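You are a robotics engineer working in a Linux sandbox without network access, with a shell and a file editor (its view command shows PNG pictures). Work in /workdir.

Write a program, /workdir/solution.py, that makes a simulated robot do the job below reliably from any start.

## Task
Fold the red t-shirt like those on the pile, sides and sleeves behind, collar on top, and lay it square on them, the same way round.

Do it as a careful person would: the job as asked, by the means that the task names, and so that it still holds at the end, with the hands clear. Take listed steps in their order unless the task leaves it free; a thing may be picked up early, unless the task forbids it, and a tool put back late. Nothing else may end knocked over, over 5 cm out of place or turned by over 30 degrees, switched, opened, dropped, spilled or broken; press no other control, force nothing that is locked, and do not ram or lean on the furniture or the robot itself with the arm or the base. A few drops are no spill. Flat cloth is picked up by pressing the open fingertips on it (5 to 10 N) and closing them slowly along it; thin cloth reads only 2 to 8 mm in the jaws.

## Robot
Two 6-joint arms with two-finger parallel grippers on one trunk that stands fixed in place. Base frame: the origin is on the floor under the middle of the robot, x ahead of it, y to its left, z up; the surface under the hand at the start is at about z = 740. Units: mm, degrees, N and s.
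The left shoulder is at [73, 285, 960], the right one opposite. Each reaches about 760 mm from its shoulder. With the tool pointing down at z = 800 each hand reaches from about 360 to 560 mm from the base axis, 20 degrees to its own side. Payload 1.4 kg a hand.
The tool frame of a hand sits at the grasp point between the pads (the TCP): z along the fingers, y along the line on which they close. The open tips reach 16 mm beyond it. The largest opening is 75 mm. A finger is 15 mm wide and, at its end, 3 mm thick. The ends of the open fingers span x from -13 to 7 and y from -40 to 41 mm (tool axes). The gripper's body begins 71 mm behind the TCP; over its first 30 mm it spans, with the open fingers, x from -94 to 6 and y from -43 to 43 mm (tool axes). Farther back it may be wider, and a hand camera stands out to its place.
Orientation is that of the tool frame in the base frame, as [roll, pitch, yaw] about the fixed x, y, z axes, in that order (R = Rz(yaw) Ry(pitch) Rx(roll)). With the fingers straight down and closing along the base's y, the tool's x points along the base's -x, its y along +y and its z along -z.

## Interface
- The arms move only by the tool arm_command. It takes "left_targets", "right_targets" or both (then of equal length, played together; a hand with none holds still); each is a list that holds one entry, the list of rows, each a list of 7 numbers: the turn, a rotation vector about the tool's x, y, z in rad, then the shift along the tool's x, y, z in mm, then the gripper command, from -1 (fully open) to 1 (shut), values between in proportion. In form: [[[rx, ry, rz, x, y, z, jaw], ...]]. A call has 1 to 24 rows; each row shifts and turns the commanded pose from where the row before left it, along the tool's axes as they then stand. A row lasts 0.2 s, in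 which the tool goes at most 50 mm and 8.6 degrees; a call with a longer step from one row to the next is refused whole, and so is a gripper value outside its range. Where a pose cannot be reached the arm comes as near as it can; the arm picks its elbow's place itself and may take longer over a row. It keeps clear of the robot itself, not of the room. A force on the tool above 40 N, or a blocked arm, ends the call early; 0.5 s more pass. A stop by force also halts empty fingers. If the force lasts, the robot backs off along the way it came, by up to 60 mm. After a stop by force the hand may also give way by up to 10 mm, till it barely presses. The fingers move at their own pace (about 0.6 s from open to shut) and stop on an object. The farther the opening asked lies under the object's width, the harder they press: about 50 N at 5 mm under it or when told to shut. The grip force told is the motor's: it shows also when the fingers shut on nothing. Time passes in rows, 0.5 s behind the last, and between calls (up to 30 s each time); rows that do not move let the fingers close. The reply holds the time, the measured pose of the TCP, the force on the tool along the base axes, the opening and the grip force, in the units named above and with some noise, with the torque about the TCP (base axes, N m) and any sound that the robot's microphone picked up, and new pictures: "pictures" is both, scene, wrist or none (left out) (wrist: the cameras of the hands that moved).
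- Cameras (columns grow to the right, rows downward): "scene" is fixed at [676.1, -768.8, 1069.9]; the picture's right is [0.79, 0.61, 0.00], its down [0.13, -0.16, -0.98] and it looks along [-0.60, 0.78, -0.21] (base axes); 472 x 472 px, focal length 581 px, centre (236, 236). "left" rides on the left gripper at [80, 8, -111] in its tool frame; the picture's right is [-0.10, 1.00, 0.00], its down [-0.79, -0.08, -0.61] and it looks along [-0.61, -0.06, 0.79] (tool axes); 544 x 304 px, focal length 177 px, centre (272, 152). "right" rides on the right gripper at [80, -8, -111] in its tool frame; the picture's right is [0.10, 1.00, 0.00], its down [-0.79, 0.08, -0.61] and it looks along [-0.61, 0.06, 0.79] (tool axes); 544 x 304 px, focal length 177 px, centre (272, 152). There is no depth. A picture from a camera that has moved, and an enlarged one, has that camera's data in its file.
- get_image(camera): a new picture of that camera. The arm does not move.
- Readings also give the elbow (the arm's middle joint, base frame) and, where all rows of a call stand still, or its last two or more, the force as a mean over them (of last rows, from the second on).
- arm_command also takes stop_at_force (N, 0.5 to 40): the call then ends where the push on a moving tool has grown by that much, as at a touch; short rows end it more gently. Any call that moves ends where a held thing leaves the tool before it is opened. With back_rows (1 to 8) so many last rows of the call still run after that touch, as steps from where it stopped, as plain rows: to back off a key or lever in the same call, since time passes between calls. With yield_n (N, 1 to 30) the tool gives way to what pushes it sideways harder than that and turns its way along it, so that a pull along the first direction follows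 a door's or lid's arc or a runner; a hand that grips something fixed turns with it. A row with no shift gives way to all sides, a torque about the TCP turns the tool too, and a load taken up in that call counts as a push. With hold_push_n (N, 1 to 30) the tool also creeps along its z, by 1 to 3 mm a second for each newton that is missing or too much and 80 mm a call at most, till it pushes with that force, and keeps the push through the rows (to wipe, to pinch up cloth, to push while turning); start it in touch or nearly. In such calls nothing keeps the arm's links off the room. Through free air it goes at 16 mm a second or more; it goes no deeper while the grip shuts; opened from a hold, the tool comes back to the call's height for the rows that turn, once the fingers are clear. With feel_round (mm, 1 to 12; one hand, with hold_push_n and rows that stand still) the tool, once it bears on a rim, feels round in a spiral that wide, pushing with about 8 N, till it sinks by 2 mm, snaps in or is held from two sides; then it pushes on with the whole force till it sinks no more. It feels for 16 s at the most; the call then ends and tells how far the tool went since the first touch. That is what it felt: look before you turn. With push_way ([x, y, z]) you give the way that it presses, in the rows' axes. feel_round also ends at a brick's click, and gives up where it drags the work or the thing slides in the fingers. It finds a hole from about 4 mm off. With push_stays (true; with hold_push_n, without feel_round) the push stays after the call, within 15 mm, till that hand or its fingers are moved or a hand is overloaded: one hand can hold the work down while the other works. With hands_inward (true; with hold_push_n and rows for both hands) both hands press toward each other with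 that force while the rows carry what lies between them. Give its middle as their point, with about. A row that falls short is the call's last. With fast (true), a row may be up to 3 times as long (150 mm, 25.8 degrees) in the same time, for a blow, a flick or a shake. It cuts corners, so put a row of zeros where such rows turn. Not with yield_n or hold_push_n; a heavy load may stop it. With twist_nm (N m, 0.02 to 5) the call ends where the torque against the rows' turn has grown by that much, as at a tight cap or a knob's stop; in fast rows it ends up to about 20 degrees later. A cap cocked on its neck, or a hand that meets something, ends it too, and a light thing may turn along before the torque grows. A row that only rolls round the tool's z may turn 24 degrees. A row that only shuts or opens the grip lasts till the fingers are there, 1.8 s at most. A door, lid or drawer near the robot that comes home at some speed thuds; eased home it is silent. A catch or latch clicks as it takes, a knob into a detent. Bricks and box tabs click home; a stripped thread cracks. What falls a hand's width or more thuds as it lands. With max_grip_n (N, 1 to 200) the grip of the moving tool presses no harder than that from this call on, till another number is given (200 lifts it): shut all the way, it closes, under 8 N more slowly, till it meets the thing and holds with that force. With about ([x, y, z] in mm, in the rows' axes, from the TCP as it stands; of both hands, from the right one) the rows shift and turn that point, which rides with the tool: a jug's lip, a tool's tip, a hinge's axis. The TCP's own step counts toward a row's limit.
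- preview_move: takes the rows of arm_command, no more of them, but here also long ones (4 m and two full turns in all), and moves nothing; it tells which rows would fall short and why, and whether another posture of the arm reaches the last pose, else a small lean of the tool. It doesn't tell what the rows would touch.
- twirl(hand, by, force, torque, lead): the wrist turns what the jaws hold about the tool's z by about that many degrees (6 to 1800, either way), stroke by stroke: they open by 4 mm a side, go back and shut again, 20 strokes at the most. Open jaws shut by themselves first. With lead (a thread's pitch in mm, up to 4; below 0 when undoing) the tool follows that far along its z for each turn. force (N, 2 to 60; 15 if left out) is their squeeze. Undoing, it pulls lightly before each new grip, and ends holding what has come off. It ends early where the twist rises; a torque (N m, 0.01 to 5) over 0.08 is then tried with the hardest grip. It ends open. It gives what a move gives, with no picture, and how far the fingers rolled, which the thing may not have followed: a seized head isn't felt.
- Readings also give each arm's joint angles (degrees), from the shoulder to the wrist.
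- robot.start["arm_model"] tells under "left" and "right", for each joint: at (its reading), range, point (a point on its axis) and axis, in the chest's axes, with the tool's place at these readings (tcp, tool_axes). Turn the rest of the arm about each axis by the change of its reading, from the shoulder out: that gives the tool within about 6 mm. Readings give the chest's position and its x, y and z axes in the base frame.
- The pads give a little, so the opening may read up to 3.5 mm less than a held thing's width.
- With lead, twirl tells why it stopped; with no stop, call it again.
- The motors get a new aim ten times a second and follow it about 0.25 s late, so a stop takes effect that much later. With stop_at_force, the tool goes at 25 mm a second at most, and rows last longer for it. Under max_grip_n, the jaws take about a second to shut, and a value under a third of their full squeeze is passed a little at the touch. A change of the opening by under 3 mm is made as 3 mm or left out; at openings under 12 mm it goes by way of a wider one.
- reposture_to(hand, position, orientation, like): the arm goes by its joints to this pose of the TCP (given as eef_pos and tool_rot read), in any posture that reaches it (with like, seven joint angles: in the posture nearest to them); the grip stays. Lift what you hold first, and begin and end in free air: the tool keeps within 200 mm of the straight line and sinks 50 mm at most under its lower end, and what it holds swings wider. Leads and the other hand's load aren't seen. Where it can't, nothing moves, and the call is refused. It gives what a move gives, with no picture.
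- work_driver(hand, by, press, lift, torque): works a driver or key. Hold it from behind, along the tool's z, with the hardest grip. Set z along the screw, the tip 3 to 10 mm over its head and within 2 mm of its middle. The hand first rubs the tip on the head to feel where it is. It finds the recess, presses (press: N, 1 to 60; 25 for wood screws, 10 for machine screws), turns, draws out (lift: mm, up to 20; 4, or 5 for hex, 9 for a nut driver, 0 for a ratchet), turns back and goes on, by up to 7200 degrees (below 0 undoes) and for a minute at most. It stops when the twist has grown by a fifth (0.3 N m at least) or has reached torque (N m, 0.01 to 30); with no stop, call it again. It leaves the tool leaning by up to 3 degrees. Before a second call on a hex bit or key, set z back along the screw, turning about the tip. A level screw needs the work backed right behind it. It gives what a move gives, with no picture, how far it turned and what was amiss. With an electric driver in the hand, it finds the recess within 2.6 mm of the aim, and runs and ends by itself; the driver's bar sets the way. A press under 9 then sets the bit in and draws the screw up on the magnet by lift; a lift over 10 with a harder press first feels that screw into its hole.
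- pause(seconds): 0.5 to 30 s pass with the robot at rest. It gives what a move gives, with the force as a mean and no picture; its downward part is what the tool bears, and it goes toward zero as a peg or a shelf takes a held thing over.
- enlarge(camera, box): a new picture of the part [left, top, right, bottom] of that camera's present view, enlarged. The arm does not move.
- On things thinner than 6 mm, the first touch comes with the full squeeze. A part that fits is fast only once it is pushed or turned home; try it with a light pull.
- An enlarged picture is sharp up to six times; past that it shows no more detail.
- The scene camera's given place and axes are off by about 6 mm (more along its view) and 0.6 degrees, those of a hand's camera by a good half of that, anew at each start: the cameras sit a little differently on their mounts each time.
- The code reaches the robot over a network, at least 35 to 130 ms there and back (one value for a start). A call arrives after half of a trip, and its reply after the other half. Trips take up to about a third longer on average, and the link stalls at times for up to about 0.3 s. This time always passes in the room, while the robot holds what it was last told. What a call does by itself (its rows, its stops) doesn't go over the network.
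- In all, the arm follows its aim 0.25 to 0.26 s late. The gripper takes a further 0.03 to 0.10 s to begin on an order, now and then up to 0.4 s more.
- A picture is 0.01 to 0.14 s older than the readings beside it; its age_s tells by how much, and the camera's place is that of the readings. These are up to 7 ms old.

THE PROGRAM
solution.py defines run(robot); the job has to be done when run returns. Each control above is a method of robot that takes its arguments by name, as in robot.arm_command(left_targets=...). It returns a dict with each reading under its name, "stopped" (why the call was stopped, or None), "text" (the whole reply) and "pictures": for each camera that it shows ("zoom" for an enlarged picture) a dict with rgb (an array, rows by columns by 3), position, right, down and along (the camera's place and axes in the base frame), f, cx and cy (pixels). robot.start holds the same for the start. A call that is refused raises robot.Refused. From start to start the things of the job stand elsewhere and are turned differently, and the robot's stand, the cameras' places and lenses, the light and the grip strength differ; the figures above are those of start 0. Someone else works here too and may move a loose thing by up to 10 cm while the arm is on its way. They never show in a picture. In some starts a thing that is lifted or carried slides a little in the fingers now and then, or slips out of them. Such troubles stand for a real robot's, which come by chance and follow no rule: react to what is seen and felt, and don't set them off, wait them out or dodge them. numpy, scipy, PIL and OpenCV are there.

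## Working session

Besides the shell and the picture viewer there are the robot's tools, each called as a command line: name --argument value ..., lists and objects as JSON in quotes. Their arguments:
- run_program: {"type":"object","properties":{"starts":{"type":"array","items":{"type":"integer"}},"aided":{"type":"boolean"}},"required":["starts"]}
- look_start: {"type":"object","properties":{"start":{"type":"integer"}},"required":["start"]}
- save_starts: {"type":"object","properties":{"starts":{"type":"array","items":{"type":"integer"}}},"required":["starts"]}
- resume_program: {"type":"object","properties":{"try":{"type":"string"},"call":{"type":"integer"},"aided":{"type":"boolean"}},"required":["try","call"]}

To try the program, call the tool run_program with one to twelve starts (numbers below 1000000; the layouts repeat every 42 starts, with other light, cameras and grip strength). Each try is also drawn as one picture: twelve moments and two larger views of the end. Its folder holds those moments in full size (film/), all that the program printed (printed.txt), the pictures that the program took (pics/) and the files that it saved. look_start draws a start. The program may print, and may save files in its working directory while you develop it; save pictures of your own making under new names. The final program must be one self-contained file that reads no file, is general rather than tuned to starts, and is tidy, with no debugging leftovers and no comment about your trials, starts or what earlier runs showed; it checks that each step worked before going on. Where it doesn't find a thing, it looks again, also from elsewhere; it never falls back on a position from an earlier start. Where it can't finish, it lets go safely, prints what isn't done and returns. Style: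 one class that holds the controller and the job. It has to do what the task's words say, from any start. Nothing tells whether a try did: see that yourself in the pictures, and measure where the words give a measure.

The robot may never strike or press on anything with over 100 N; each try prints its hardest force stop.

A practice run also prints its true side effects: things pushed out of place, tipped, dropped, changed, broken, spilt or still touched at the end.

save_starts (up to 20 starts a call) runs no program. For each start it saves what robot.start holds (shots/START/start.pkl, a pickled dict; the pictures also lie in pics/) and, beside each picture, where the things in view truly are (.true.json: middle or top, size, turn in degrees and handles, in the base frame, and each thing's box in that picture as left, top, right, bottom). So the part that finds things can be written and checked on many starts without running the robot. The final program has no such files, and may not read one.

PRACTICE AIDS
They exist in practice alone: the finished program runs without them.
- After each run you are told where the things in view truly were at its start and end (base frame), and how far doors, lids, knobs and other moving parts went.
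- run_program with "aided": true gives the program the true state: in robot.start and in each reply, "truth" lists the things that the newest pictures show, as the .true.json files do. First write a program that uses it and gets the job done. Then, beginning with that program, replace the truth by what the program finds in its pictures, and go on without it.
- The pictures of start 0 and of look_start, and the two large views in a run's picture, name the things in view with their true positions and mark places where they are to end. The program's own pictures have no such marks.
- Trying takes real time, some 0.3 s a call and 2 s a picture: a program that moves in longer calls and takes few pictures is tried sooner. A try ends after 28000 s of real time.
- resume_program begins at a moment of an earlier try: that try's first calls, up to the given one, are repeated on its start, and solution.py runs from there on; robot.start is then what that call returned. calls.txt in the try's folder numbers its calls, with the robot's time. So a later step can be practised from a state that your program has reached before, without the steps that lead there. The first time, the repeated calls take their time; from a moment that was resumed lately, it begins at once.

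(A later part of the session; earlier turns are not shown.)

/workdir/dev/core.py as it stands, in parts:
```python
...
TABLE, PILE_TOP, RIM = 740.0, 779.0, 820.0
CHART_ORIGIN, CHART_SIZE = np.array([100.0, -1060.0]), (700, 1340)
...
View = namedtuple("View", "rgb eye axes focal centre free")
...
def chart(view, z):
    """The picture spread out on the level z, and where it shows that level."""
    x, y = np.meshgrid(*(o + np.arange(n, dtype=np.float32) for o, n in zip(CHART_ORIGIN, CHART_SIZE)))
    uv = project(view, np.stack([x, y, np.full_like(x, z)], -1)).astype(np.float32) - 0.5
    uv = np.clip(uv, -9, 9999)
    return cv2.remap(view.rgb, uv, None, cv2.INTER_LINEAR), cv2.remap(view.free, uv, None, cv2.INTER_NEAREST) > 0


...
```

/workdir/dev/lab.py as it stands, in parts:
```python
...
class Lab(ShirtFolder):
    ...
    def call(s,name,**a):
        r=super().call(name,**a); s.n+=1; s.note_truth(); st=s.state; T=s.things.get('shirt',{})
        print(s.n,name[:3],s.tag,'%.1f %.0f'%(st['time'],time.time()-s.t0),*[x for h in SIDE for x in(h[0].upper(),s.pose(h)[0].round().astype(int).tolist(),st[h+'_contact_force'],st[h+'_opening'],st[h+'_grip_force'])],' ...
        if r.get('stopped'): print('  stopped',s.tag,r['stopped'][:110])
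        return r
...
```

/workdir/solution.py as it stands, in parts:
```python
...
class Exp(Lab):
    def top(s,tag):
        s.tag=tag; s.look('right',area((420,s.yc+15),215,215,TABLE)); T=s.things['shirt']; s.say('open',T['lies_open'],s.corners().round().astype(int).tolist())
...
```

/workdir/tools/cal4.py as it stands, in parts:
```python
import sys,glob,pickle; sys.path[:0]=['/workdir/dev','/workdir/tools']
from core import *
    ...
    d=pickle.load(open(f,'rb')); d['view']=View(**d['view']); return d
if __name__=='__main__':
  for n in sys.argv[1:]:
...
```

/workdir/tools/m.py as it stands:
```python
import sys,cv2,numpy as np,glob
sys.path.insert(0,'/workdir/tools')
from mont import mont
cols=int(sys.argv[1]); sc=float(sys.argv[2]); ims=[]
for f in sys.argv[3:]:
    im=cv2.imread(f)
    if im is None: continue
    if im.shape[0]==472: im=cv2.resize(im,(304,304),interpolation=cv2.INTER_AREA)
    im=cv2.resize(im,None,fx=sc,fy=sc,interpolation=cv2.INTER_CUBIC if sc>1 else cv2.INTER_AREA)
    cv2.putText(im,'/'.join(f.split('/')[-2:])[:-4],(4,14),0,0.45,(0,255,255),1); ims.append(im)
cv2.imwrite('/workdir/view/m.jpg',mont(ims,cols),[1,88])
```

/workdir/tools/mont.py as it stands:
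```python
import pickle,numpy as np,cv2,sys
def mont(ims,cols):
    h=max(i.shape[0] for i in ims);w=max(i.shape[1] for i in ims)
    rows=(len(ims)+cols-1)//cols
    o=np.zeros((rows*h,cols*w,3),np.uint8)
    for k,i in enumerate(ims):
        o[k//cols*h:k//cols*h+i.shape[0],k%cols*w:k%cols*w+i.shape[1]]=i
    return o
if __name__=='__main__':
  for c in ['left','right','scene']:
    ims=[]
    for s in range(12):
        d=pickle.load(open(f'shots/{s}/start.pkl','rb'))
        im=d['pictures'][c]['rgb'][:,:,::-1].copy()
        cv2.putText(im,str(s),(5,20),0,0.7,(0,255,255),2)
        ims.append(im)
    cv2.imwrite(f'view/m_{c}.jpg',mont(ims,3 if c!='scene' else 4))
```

View /workdir/view/m.jpg

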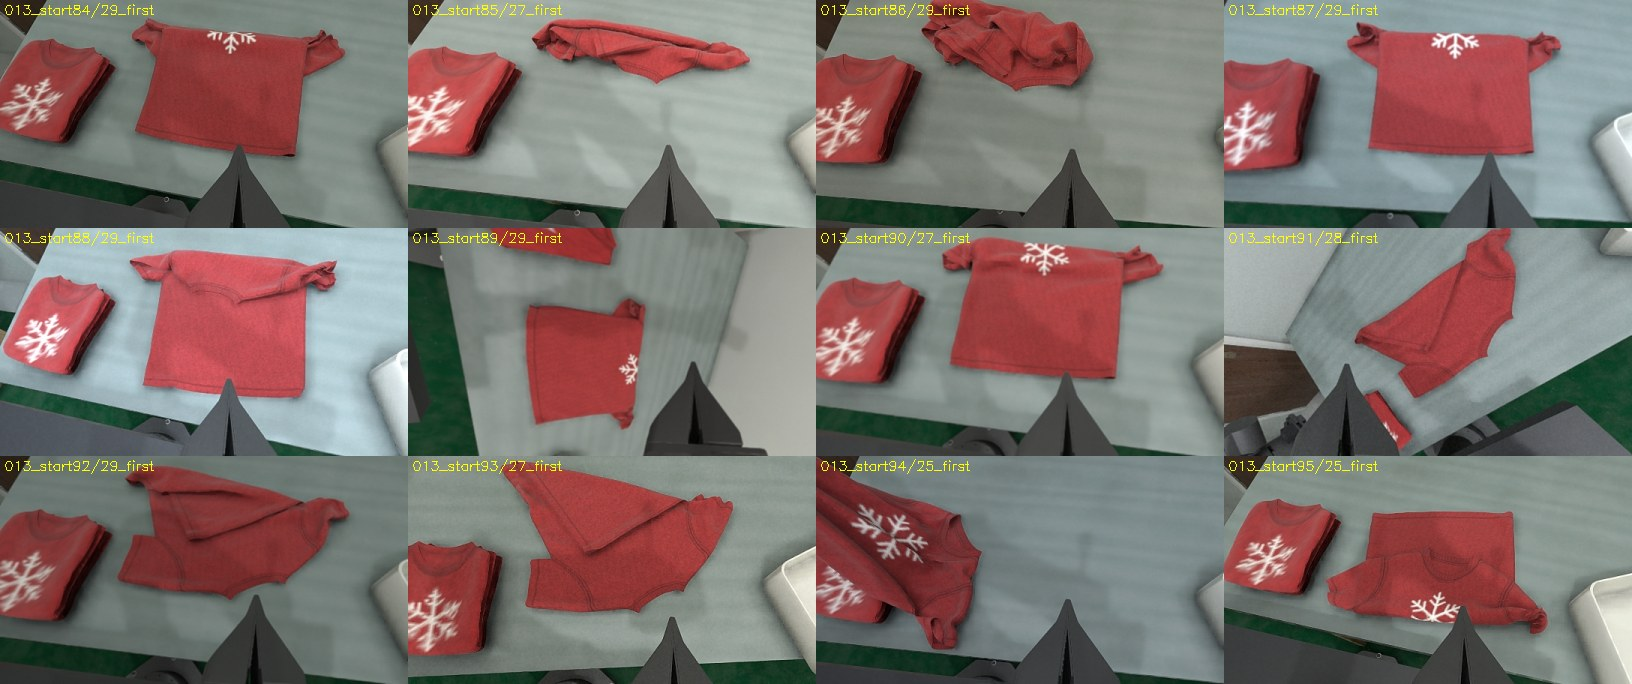

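```bash
cd /workdir; ls runs/013_start90/*.png | sed 's/.*\///' | tail -32 | tr '\n' ' '; sed -n '/regrip/,$p' runs/013_start90/log.txt | cut -c1-170; cd runs; python3 ../tools/m.py 4 0.75 013_start89/*flat.png 013_start89/*side0.png 013_start89/*side1.png 013_start89/*_end.png 013_start90/*flat.png 013_start90/*side0.png 013_start90/*side1.png 013_start90/*_end.png 013_start90/*flat_scene.png 013_start90/*side1_scene.png 013_start90/*over_scene.png 013_start90/*end_scene.png; ls ../view/m.jpg view/m.jpg
```

```text
17_aside.png 18_heap.png 19_hang.png 20_hang.png 21_hang.png 22_hang.png 23_lay1.png 24_lay1.png 25_lay1.png 26_lay1.png 27_first.png 28_lay2.png 29_lay2.png 30_flat.png 31_flat_scene.png 32_hem0.png 33_hem0.png 34_sleeve3.png 35_sleeve3.png 36_side0.png 37_hem1.png 38_hem1.png 39_sleeve2.png 40_sleeve2.png 41_side1.png 42_side1_scene.png 43_over.png 44_over.png 45_over_scene.png 46_end.png 47_end_scene.png film.png 145 regrip before [ 317.6 -214.1  754.4] [ 328.5 -516.6  758.2]
150 regrip pinch [ 327.6 -235.3  749.8] 5.8 1.9 50.4 [ 328.4 -517.1  750.5] 8.1 1.9 50.2
151 lay2 axis 11 [ 622.4 -298.9    0. ]
156 lay2 ready [ 171.5 -243.  1191.2] [ 223.  -519.4 1195. ] [[169, -244, 1176], [221, -518, 1184], [209, -535, 852], [176, -243, 817], [220, -430, 768]]
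160 lay2 laid [ 0.1 -3.5  6.1] [-1.1 -2.5 -1.6]
170 flat open 0.94 [[608, -144, 747], [660, -428, 765], [358, -560, 757], [263, -176, 750], [251, -431, 742]]
170 flat length 409.52899775229594 axis 20.736168540060547
179 hem0 before [ 584.5 -160.7  759.3]
180 hem0 pinch [ 586.6 -162.   755. ] -0.3 0.0 38.6
183 hem0 placed [ 3.1  0.4 21.4]
190 sleeve3 before [ 283.8 -187.4  758. ]
192 sleeve3 pinch [ 283.5 -186.8  752.9] 0.6 0.0 38.8
195 sleeve3 placed [ 0.7 -0.  16.4]
204 side0 open 0.94 [[607, -144, 747], [659, -429, 764], [358, -560, 757], [263, -176, 750], [251, -431, 742]]
213 hem1 before [ 628.  -431.3  757.1]
219 hem1 pinch [ 654.4 -437.9  749.5] 6.9 0.0 9.5
222 hem1 placed [ 2.2  0.3 16. ]
229 sleeve2 before [ 383.1 -543.   754.8]
232 sleeve2 pinch [ 384.8 -544.3  748.6] 5.4 0.0 38.3
235 sleeve2 placed [ 5.1 -2.  18.3]
244 side1 open 0.96 [[620, -145, 746], [715, -440, 748], [371, -561, 749], [277, -184, 750], [269, -439, 742]]
253 lift before [ 260.8 -365.8  759.8] [ 306.8 -490.5  761.9]
260 lift pinch [ 266.9 -386.6  760.1] 1.8 2.3 24.6 [ 307.  -490.4  745.9] 7.4 0.0 38.6
269 over [[424, 35, 787], [483, 14, 751], [358, -50, 892], [319, -1, 1064], [381, 7, 1146]]
273 over set [450.7  27.9 808.1] [449.8 -78.8 802.8]
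282 end {'name': 'red t-shirt', 'centre': [363.0, 50.0, 792.0], 'corners': [[293.0, -10.0, 795.0], [486.0, -27.0, 757.0], [506.0, 89.0, 750.0], [275.0, 108.0, 768.0]], 't
../view/m.jpgls: cannot access 'view/m.jpg': No such file or directory
```

View /workdir/view/m.jpg

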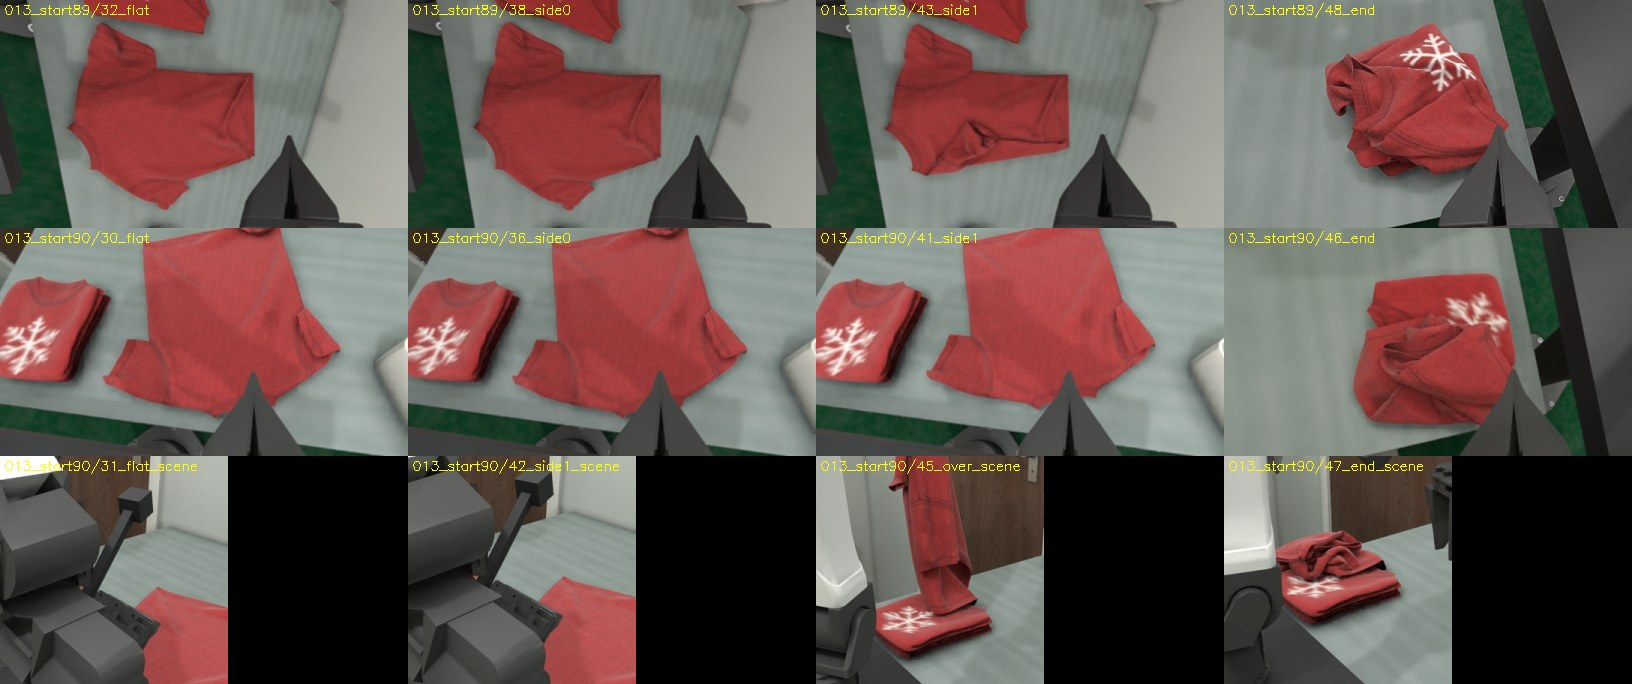

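```bash
cd /workdir; grep -n "hold_push" runs/013_start89/calls.txt | cut -c1-420 | head -4; head -c 600 runs/013_start89/calls.txt; echo; python3 - <<'E'
import re,glob
for f in sorted(glob.glob('/workdir/runs/013_start*/trace.txt')):
    prev=None; out=[]
    for l in open(f):
        m=re.match(r'(\d+) (\w+) (\w+) ([\d.]+) \d+ L \[(.*?)\] \[(.*?)\] ([\d.]+) ([\d.]+) R \[(.*?)\] \[(.*?)\] ([\d.]+) ([\d.]+)',l); g=m.groups(); t=float(g[3])
        if prev:
            for h,i in (('L',6),('R',10)):
                if float(prev[i])>25 and float(g[i])<24 and g[2] not in('cal','first','flat','side0','side1','end','aside','basket') and prev[i-2]==prev[i-2] and abs(int(prev[i-2].split(',')[2])-int(g[i-2].split(',')[2]))<25: out.append(f"{g[2]}{h} {t-float(prev[3]):.1f}s op{g[i]} g{float(g[i+1]):.0f}")
        prev=g
    print(f[-12:-10],' | '.join(out))
E
```

```text
1 2.6 s arm_command
2 6.3 s arm_command
3 6.4 s get_image
4 9.3 s arm_command
5 9.3 s get_image
6 10.8 s arm_command
7 10.8 s get_image
8 16.0 s arm_command
9 16.2 s get_image
10 19.4 s arm_command
11 19.4 s get_image
12 23.4 s arm_command
13 23.5 s get_image
14 29.0 s arm_command
15 29.9 s arm_command
16 34.1 s arm_command
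17 34.1 s get_image
18 35.8 s arm_command
19 35.8 s get_image
20 37.9 s arm_command
21 37.9 s get_image
22 39.6 s arm_command
23 39.6 s get_image
24 43.7 s arm_command
25 43.7 s get_image
26 47.3 s arm_command
27 47.3 s get_image
28 52.0 s arm_command
29 55.7 s arm_command

84 heapR 6.8s op2.5 g9 | hangL 2.1s op2.3 g44 | regripL 6.6s op0.0 g38 | regripR 6.6s op0.0 g10
85 heapR 11.9s op3.4 g21 | hangL 2.4s op2.3 g60 | regripL 6.9s op2.2 g42 | regripR 6.9s op0.0 g14
86 heapR 6.8s op2.8 g8 | hangL 5.8s op2.2 g17 | regripL 4.0s op1.7 g31 | regripR 4.0s op3.1 g55
87 heapR 6.8s op3.2 g12 | hangL 2.1s op1.9 g54 | regripL 6.6s op0.0 g12 | regripR 6.6s op1.6 g54
88 heapR 6.7s op3.4 g14 | hangL 5.6s op2.7 g8 | regripL 6.9s op0.0 g10 | regripR 6.9s op0.0 g12
89 heapR 7.0s op3.4 g14 | hangL 1.2s op1.9 g58 | regripL 12.0s op1.4 g36 | regripR 12.0s op2.2 g25 | sleeve3R 6.5s op0.1 g0 | hem0R 6.6s op0.0 g10 | sleeve2R 6.8s op1.9 g26 | hem1R 6.7s op0.0 g13 | liftL 6.7s op1.8 g56 | liftR 6.7s op1.7 g33
90 heapR 6.8s op2.5 g10 | hangL 1.5s op3.4 g50 | regripL 4.4s op1.9 g50 | regripR 4.4s op1.9 g50 | hem0R 1.8s op0.0 g39 | sleeve3R 1.7s op0.0 g39 | hem1R 6.7s op0.0 g10 | sleeve2R 2.8s op0.0 g38 | liftL 6.8s op2.3 g25 | liftR 6.8s op0.0 g39
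91 heapR 6.7s op2.5 g15 | hangL 1.6s op2.2 g59
92 heapR 6.8s op3.5 g15 | hangL 5.7s op2.6 g15
93 heapR 6.6s op1.8 g60 | hangL 1.2s op2.2 g59
94 heapR 7.0s op2.9 g10 | hangL 1.7s op23.2 g56 | regripL 6.8s op0.0 g40 | regripR 6.8s op0.0 g44
95 heapR 6.6s op3.6 g11 | hangL 1.9s op2.4 g60 | regripL 7.1s op2.2 g47 | regripR 7.1s op0.0 g10
```

```bash
cd /workdir; for n in 84 85 86 87 88 89 90 91 92 93 94 95; do echo -n "$n "; grep -E "hang \[\[" runs/013_start$n/log.txt | tail -1 | cut -c10-150; done; python3 tools/m.py 6 0.52 $(for n in 84 85 86 87 88 89 90 91 92 93 94 95; do ls runs/013_start$n/19_hang.png; done) $(for n in 84 85 86 88 91 94; do ls runs/013_start$n/*_lay1.png | sed -n 1p; done)  $(for n in 84 85 86 88 91 94; do ls runs/013_start$n/*_lay1.png | sed -n 2p; done)
```

```text
84 [[-53, 30, -430], [-37, -34, -273], [-7, -20, -2], [51, 15, -423], [-44, -21, -208]]
85 [[-37, 64, -415], [-63, 21, -258], [1, 8, 8], [36, -46, -409], [-48, 21, -190]]
86 [[1, 65, -436], [-52, 30, -279], [-19, -16, -10], [29, -44, -426], [-44, 33, -212]]
87 [[-42, 45, -427], [-44, -10, -272], [-3, 8, 9], [51, -24, -418], [-51, 13, -201]]
88 [[7, 63, -439], [-37, 29, -287], [5, 11, 0], [23, -47, -435], [-26, 46, -218]]
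89 [[-55, 30, -422], [-41, -30, -266], [4, 7, 5], [65, 4, -414], [-42, -27, -194]]
90 [[-60, 6, -433], [40, -19, -275], [-2, -20, -7], [40, 45, -422], [-16, -33, -211]]
91 [[-59, 26, -432], [-43, -30, -275], [-1, -16, 1], [56, 13, -425], [-45, -16, -209]]
92 [[-55, 17, -420], [-41, -35, -263], [-4, 2, 5], [67, -3, -410], [-31, -25, -194]]
93 [[-13, 58, -421], [43, -19, -267], [-3, -18, -8], [66, -14, -412], [-42, -8, -201]]
94 [[-16, 67, -425], [37, -16, -275], [-7, -15, -1], [48, -32, -422], [-43, -5, -206]]
95 [[-54, 16, -430], [-28, -34, -274], [-1, 6, -1], [66, 21, -421], [-36, -24, -206]]
```

View /workdir/view/m.jpg

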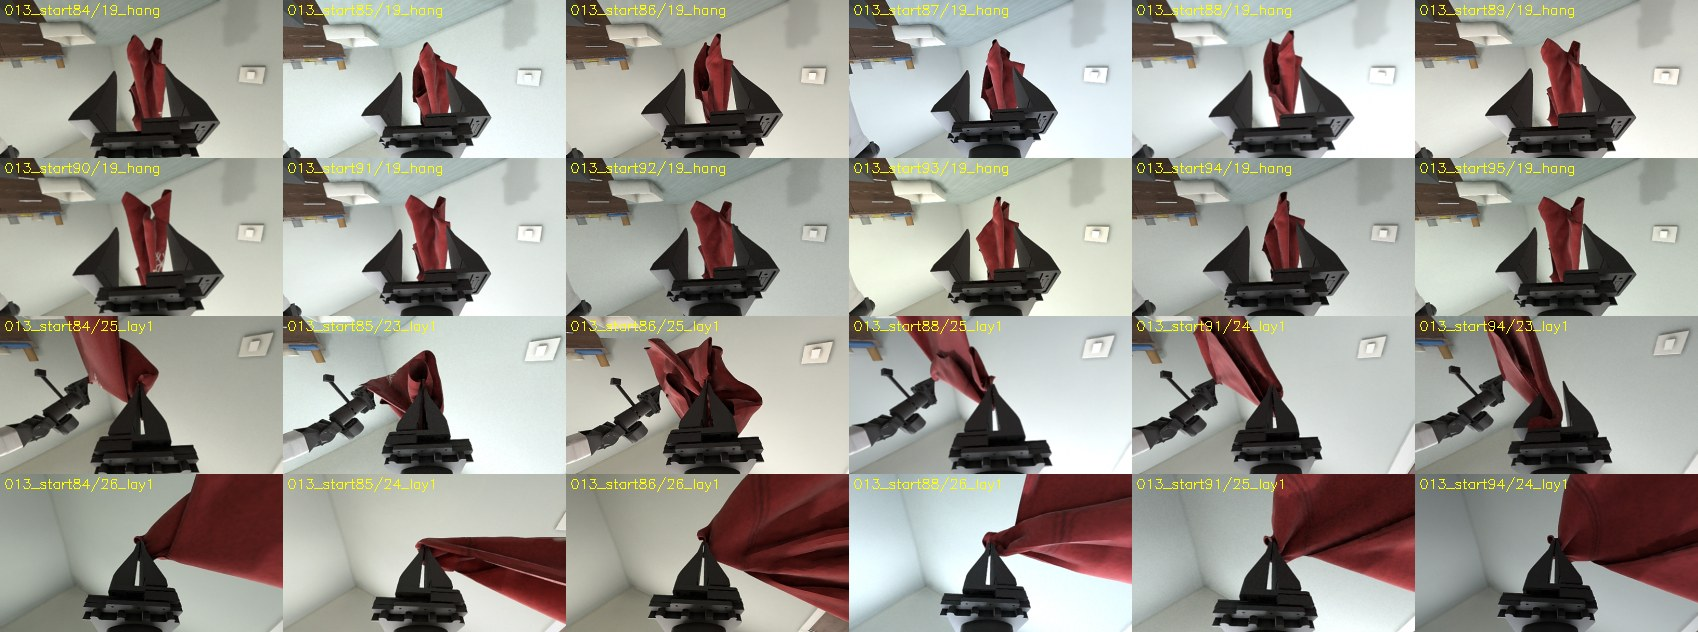

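```bash
cd /workdir
cat > tools/ch.py <<'E'
"""charts of saved views: ch.py cols scale files"""
import sys,pickle; sys.path[:0]=['/workdir/dev','/workdir/tools']
from core import *
def load(f):
    d=pickle.load(open(f.replace('.png','.pkl'),'rb')); d['view']=View(**d['view']); return d
def px(p): return (int(p[0]-CHART_ORIGIN[0]),int(p[1]-CHART_ORIGIN[1]))
def crop(im,x=(170,740),y=(-690,-60)): return np.ascontiguousarray(im[y[0]+1060:y[1]+1060,x[0]-100:x[1]-100].transpose(1,0,2)[::-1,::-1,::-1])
def grid(ims,cols,scale,names=None):
    ims=[cv2.resize(i,None,fx=scale,fy=scale,interpolation=cv2.INTER_AREA) for i in ims]
    if names:
        for i,n in zip(ims,names): cv2.putText(i,n,(3,13),0,.45,(0,255,255),1)
    ims+=[0*ims[0]]*(-len(ims)%cols); cv2.imwrite('/workdir/view/m.jpg',np.vstack([np.hstack(ims[i:i+cols]) for i in range(0,len(ims),cols)]),[1,88])
def name(f): return f.split('start')[-1][:-4]
if __name__=='__main__':
    ims=[]
    for f in sys.argv[3:]:
        d=load(f); end='_end' in f; rgb=chart(d['view'],800 if end else TABLE+4)[0]; T=d['things'].get('shirt')
        if T:
            for c in T['own_corners']+[T['neck']]: cv2.circle(rgb,px(np.array(c)+d['off']),3,(0,255,0),1)
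        ims.append(crop(rgb,(190,550),(-220,160)) if end else crop(rgb))
    grid(ims,int(sys.argv[1]),float(sys.argv[2]),[name(f) for f in sys.argv[3:]])
E
python3 tools/ch.py 3 0.85 runs/013_start89/*flat.png runs/013_start89/*side1.png runs/013_start90/*flat.png runs/013_start9[123]/*first.png
```

```text
(no output)
```

View /workdir/view/m.jpg

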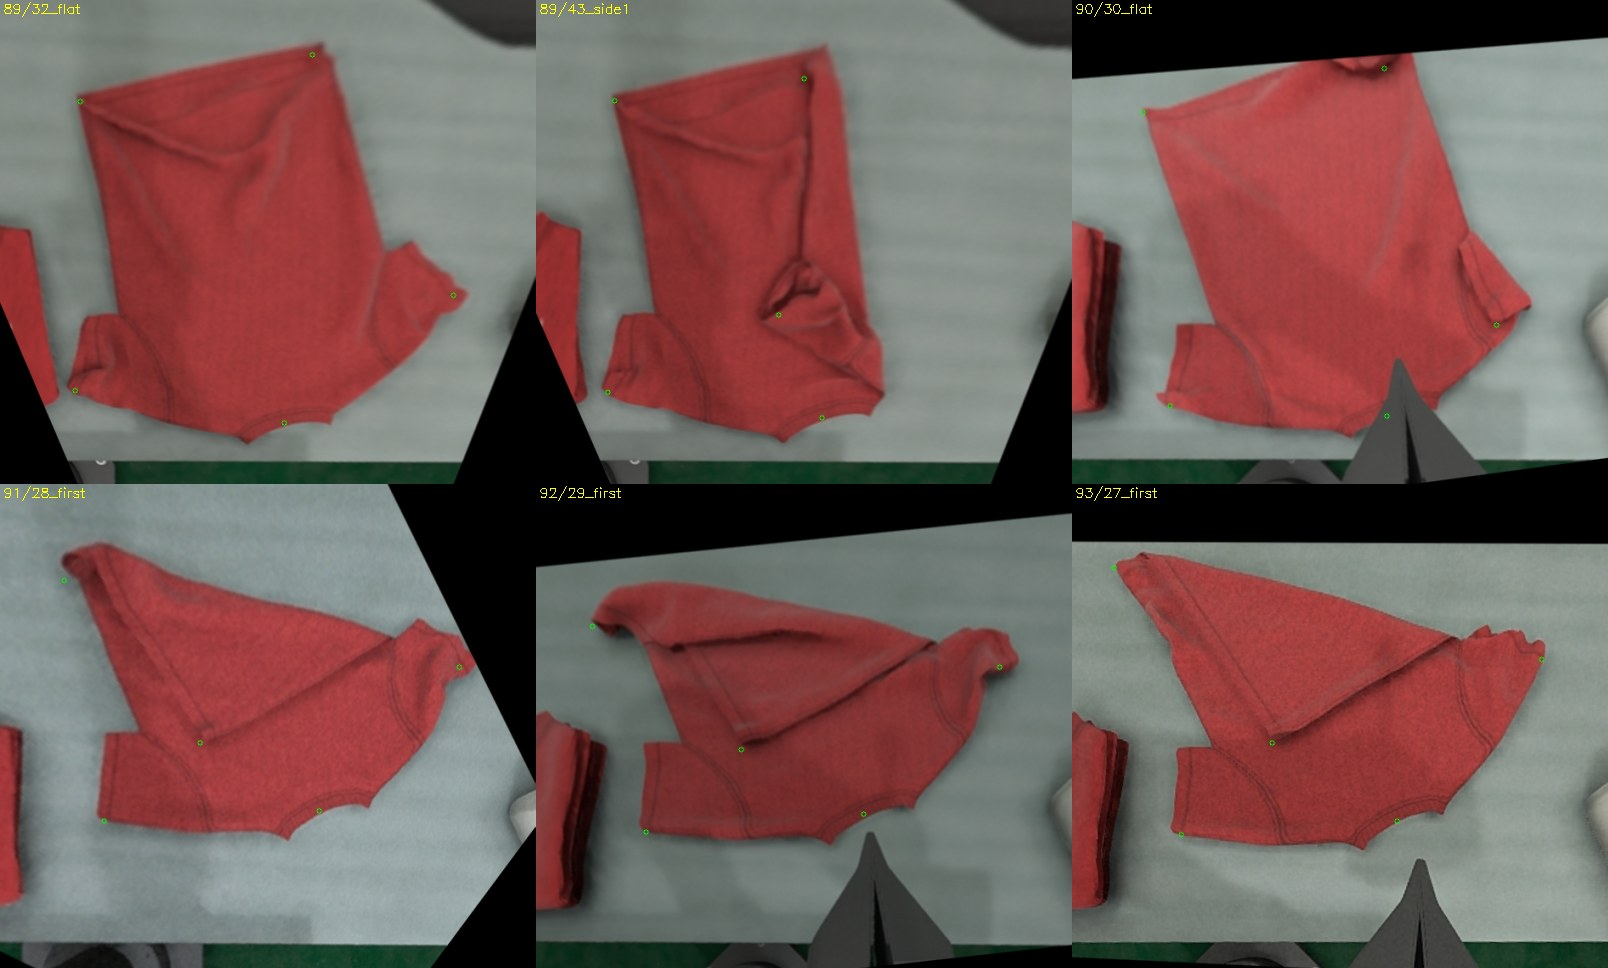

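```bash
cd /workdir; python3 - <<'E'
import pickle,glob
for n in (89,):
    last=None
    for f in sorted(glob.glob(f'runs/013_start{n}/*.pkl')):
        d=pickle.load(open(f,'rb')); P=d['things']['pile']; k=(P['centre'],P['yaw'])
        if k!=last: print(f,k,d['pose']['left'][0].round(),d['pose']['right'][0].round())
        last=k
E
grep -E " (lift|over|end) " runs/013_start89/trace.txt | sed 's/|.*//' | cut -c1-170
```

```text
runs/013_start89/01_cal.pkl ([357.0, -34.0, 771.0], -78.0) [ 306.  219. 1003.] [ 303. -365.  961.]
runs/013_start89/34_sleeve3.pkl ([372.0, -30.0, 771.0], -90.0) [399.   1. 999.] [ 375. -388.  759.]
157 arm lift 240.5 1671 L [250, -326, 823] [-1.0, 2.5, 0.0] 36.0 0.0 R [287, -457, 820] [0.9, -0.1, 0.1] 36.0 0.0 
158 arm lift 241.5 1675 L [246, -316, 762] [0.7, 0.1, 1.9] 36.0 0.2 R [281, -458, 764] [0.0, 0.5, 0.4] 36.0 0.0 
159 arm lift 248.2 1737 L [256, -344, 761] [-0.2, 0.8, 2.2] 1.8 55.5 R [280, -458, 746] [-1.6, 1.3, 8.3] 1.7 32.6 
160 arm lift 249.0 1744 L [254, -342, 776] [0.2, 0.9, 1.6] 1.8 55.1 R [275, -456, 762] [0.1, -0.3, -1.2] 1.7 33.1 
161 arm lift 254.4 1778 L [425, -150, 1193] [0.5, -0.3, -0.3] 1.8 54.6 R [446, -256, 1207] [0.0, -1.2, 0.7] 1.7 32.5 
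162 arm lift 256.9 1796 L [410, 31, 1213] [-0.7, 1.2, -0.7] 1.8 54.9 R [428, -77, 1217] [-0.5, 0.9, -0.3] 1.7 32.4 
163 get over 256.9 1797 L [410, 31, 1213] [-0.7, 1.2, -0.7] 1.8 54.9 R [428, -77, 1217] [-0.5, 0.9, -0.3] 1.7 32.4 
164 get over 256.9 1798 L [410, 31, 1213] [-0.7, 1.2, -0.7] 1.8 54.9 R [428, -77, 1217] [-0.5, 0.9, -0.3] 1.7 32.4 
165 enl over 256.9 1799 L [410, 31, 1213] [-0.7, 1.2, -0.7] 1.8 54.9 R [428, -77, 1217] [-0.5, 0.9, -0.3] 1.7 32.4 
166 arm over 261.4 1843 L [432, 44, 805] [0.1, -0.7, -0.4] 1.8 54.7 R [458, -67, 807] [-1.8, -0.7, 1.5] 1.7 32.2 
167 arm over 262.4 1851 L [433, 44, 805] [-0.6, -0.6, -0.1] 29.8 0.1 R [459, -68, 807] [-0.2, -0.4, 0.6] 29.6 0.2 
168 arm over 263.7 1860 L [445, 48, 876] [-1.4, 0.9, -0.7] 29.8 0.0 R [469, -65, 877] [-0.5, 0.6, -0.2] 29.8 0.1 
169 arm end 266.1 1863 L [444, 48, 876] [-0.6, -0.2, 0.2] 29.8 0.1 R [298, -358, 961] [0.7, 0.0, 1.2] 29.8 0.0 
170 arm end 270.3 1867 L [277, 106, 934] [-0.8, -0.9, 0.2] 0.0 44.2 R [298, -358, 961] [0.3, -0.8, 0.7] 29.8 0.1 
171 get end 270.3 1868 L [277, 106, 934] [-0.8, -0.9, 0.2] 0.0 44.2 R [298, -358, 961] [0.3, -0.8, 0.7] 29.8 0.1 
172 enl end 270.3 1869 L [277, 106, 934] [-0.8, -0.9, 0.2] 0.0 44.2 R [298, -358, 961] [0.3, -0.8, 0.7] 29.8 0.1 
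173 enl end 270.3 1870 L [277, 106, 934] [-0.8, -0.9, 0.2] 0.0 44.2 R [298, -358, 961] [0.3, -0.8, 0.7] 29.8 0.1 
```

```bash
cd /workdir; ls; wc -l dev/*.py solution.py tools/*.py; ls runs | tail -15
```

```text
dev
pics
runs
shots
solution.py
start0
tools
view
  217 dev/base.py
  587 dev/core.py
   35 dev/dry.py
   30 dev/fake.py
   48 dev/lab.py
  120 solution.py
   47 tools/cal.py
   22 tools/cal2.py
   25 tools/cal3.py
   17 tools/cal4.py
   11 tools/cal5.py
   50 tools/calviews.py
    9 tools/camchk.py
   21 tools/ch.py
   19 tools/edges.py
   11 tools/m.py
   17 tools/mont.py
   10 tools/ov.py
   20 tools/t1.py
   16 tools/t2.py
 1332 total
012_start81
012_start82
012_start83
013_start84
013_start85
013_start86
013_start87
013_start88
013_start89
013_start90
013_start91
013_start92
013_start93
013_start94
013_start95
```

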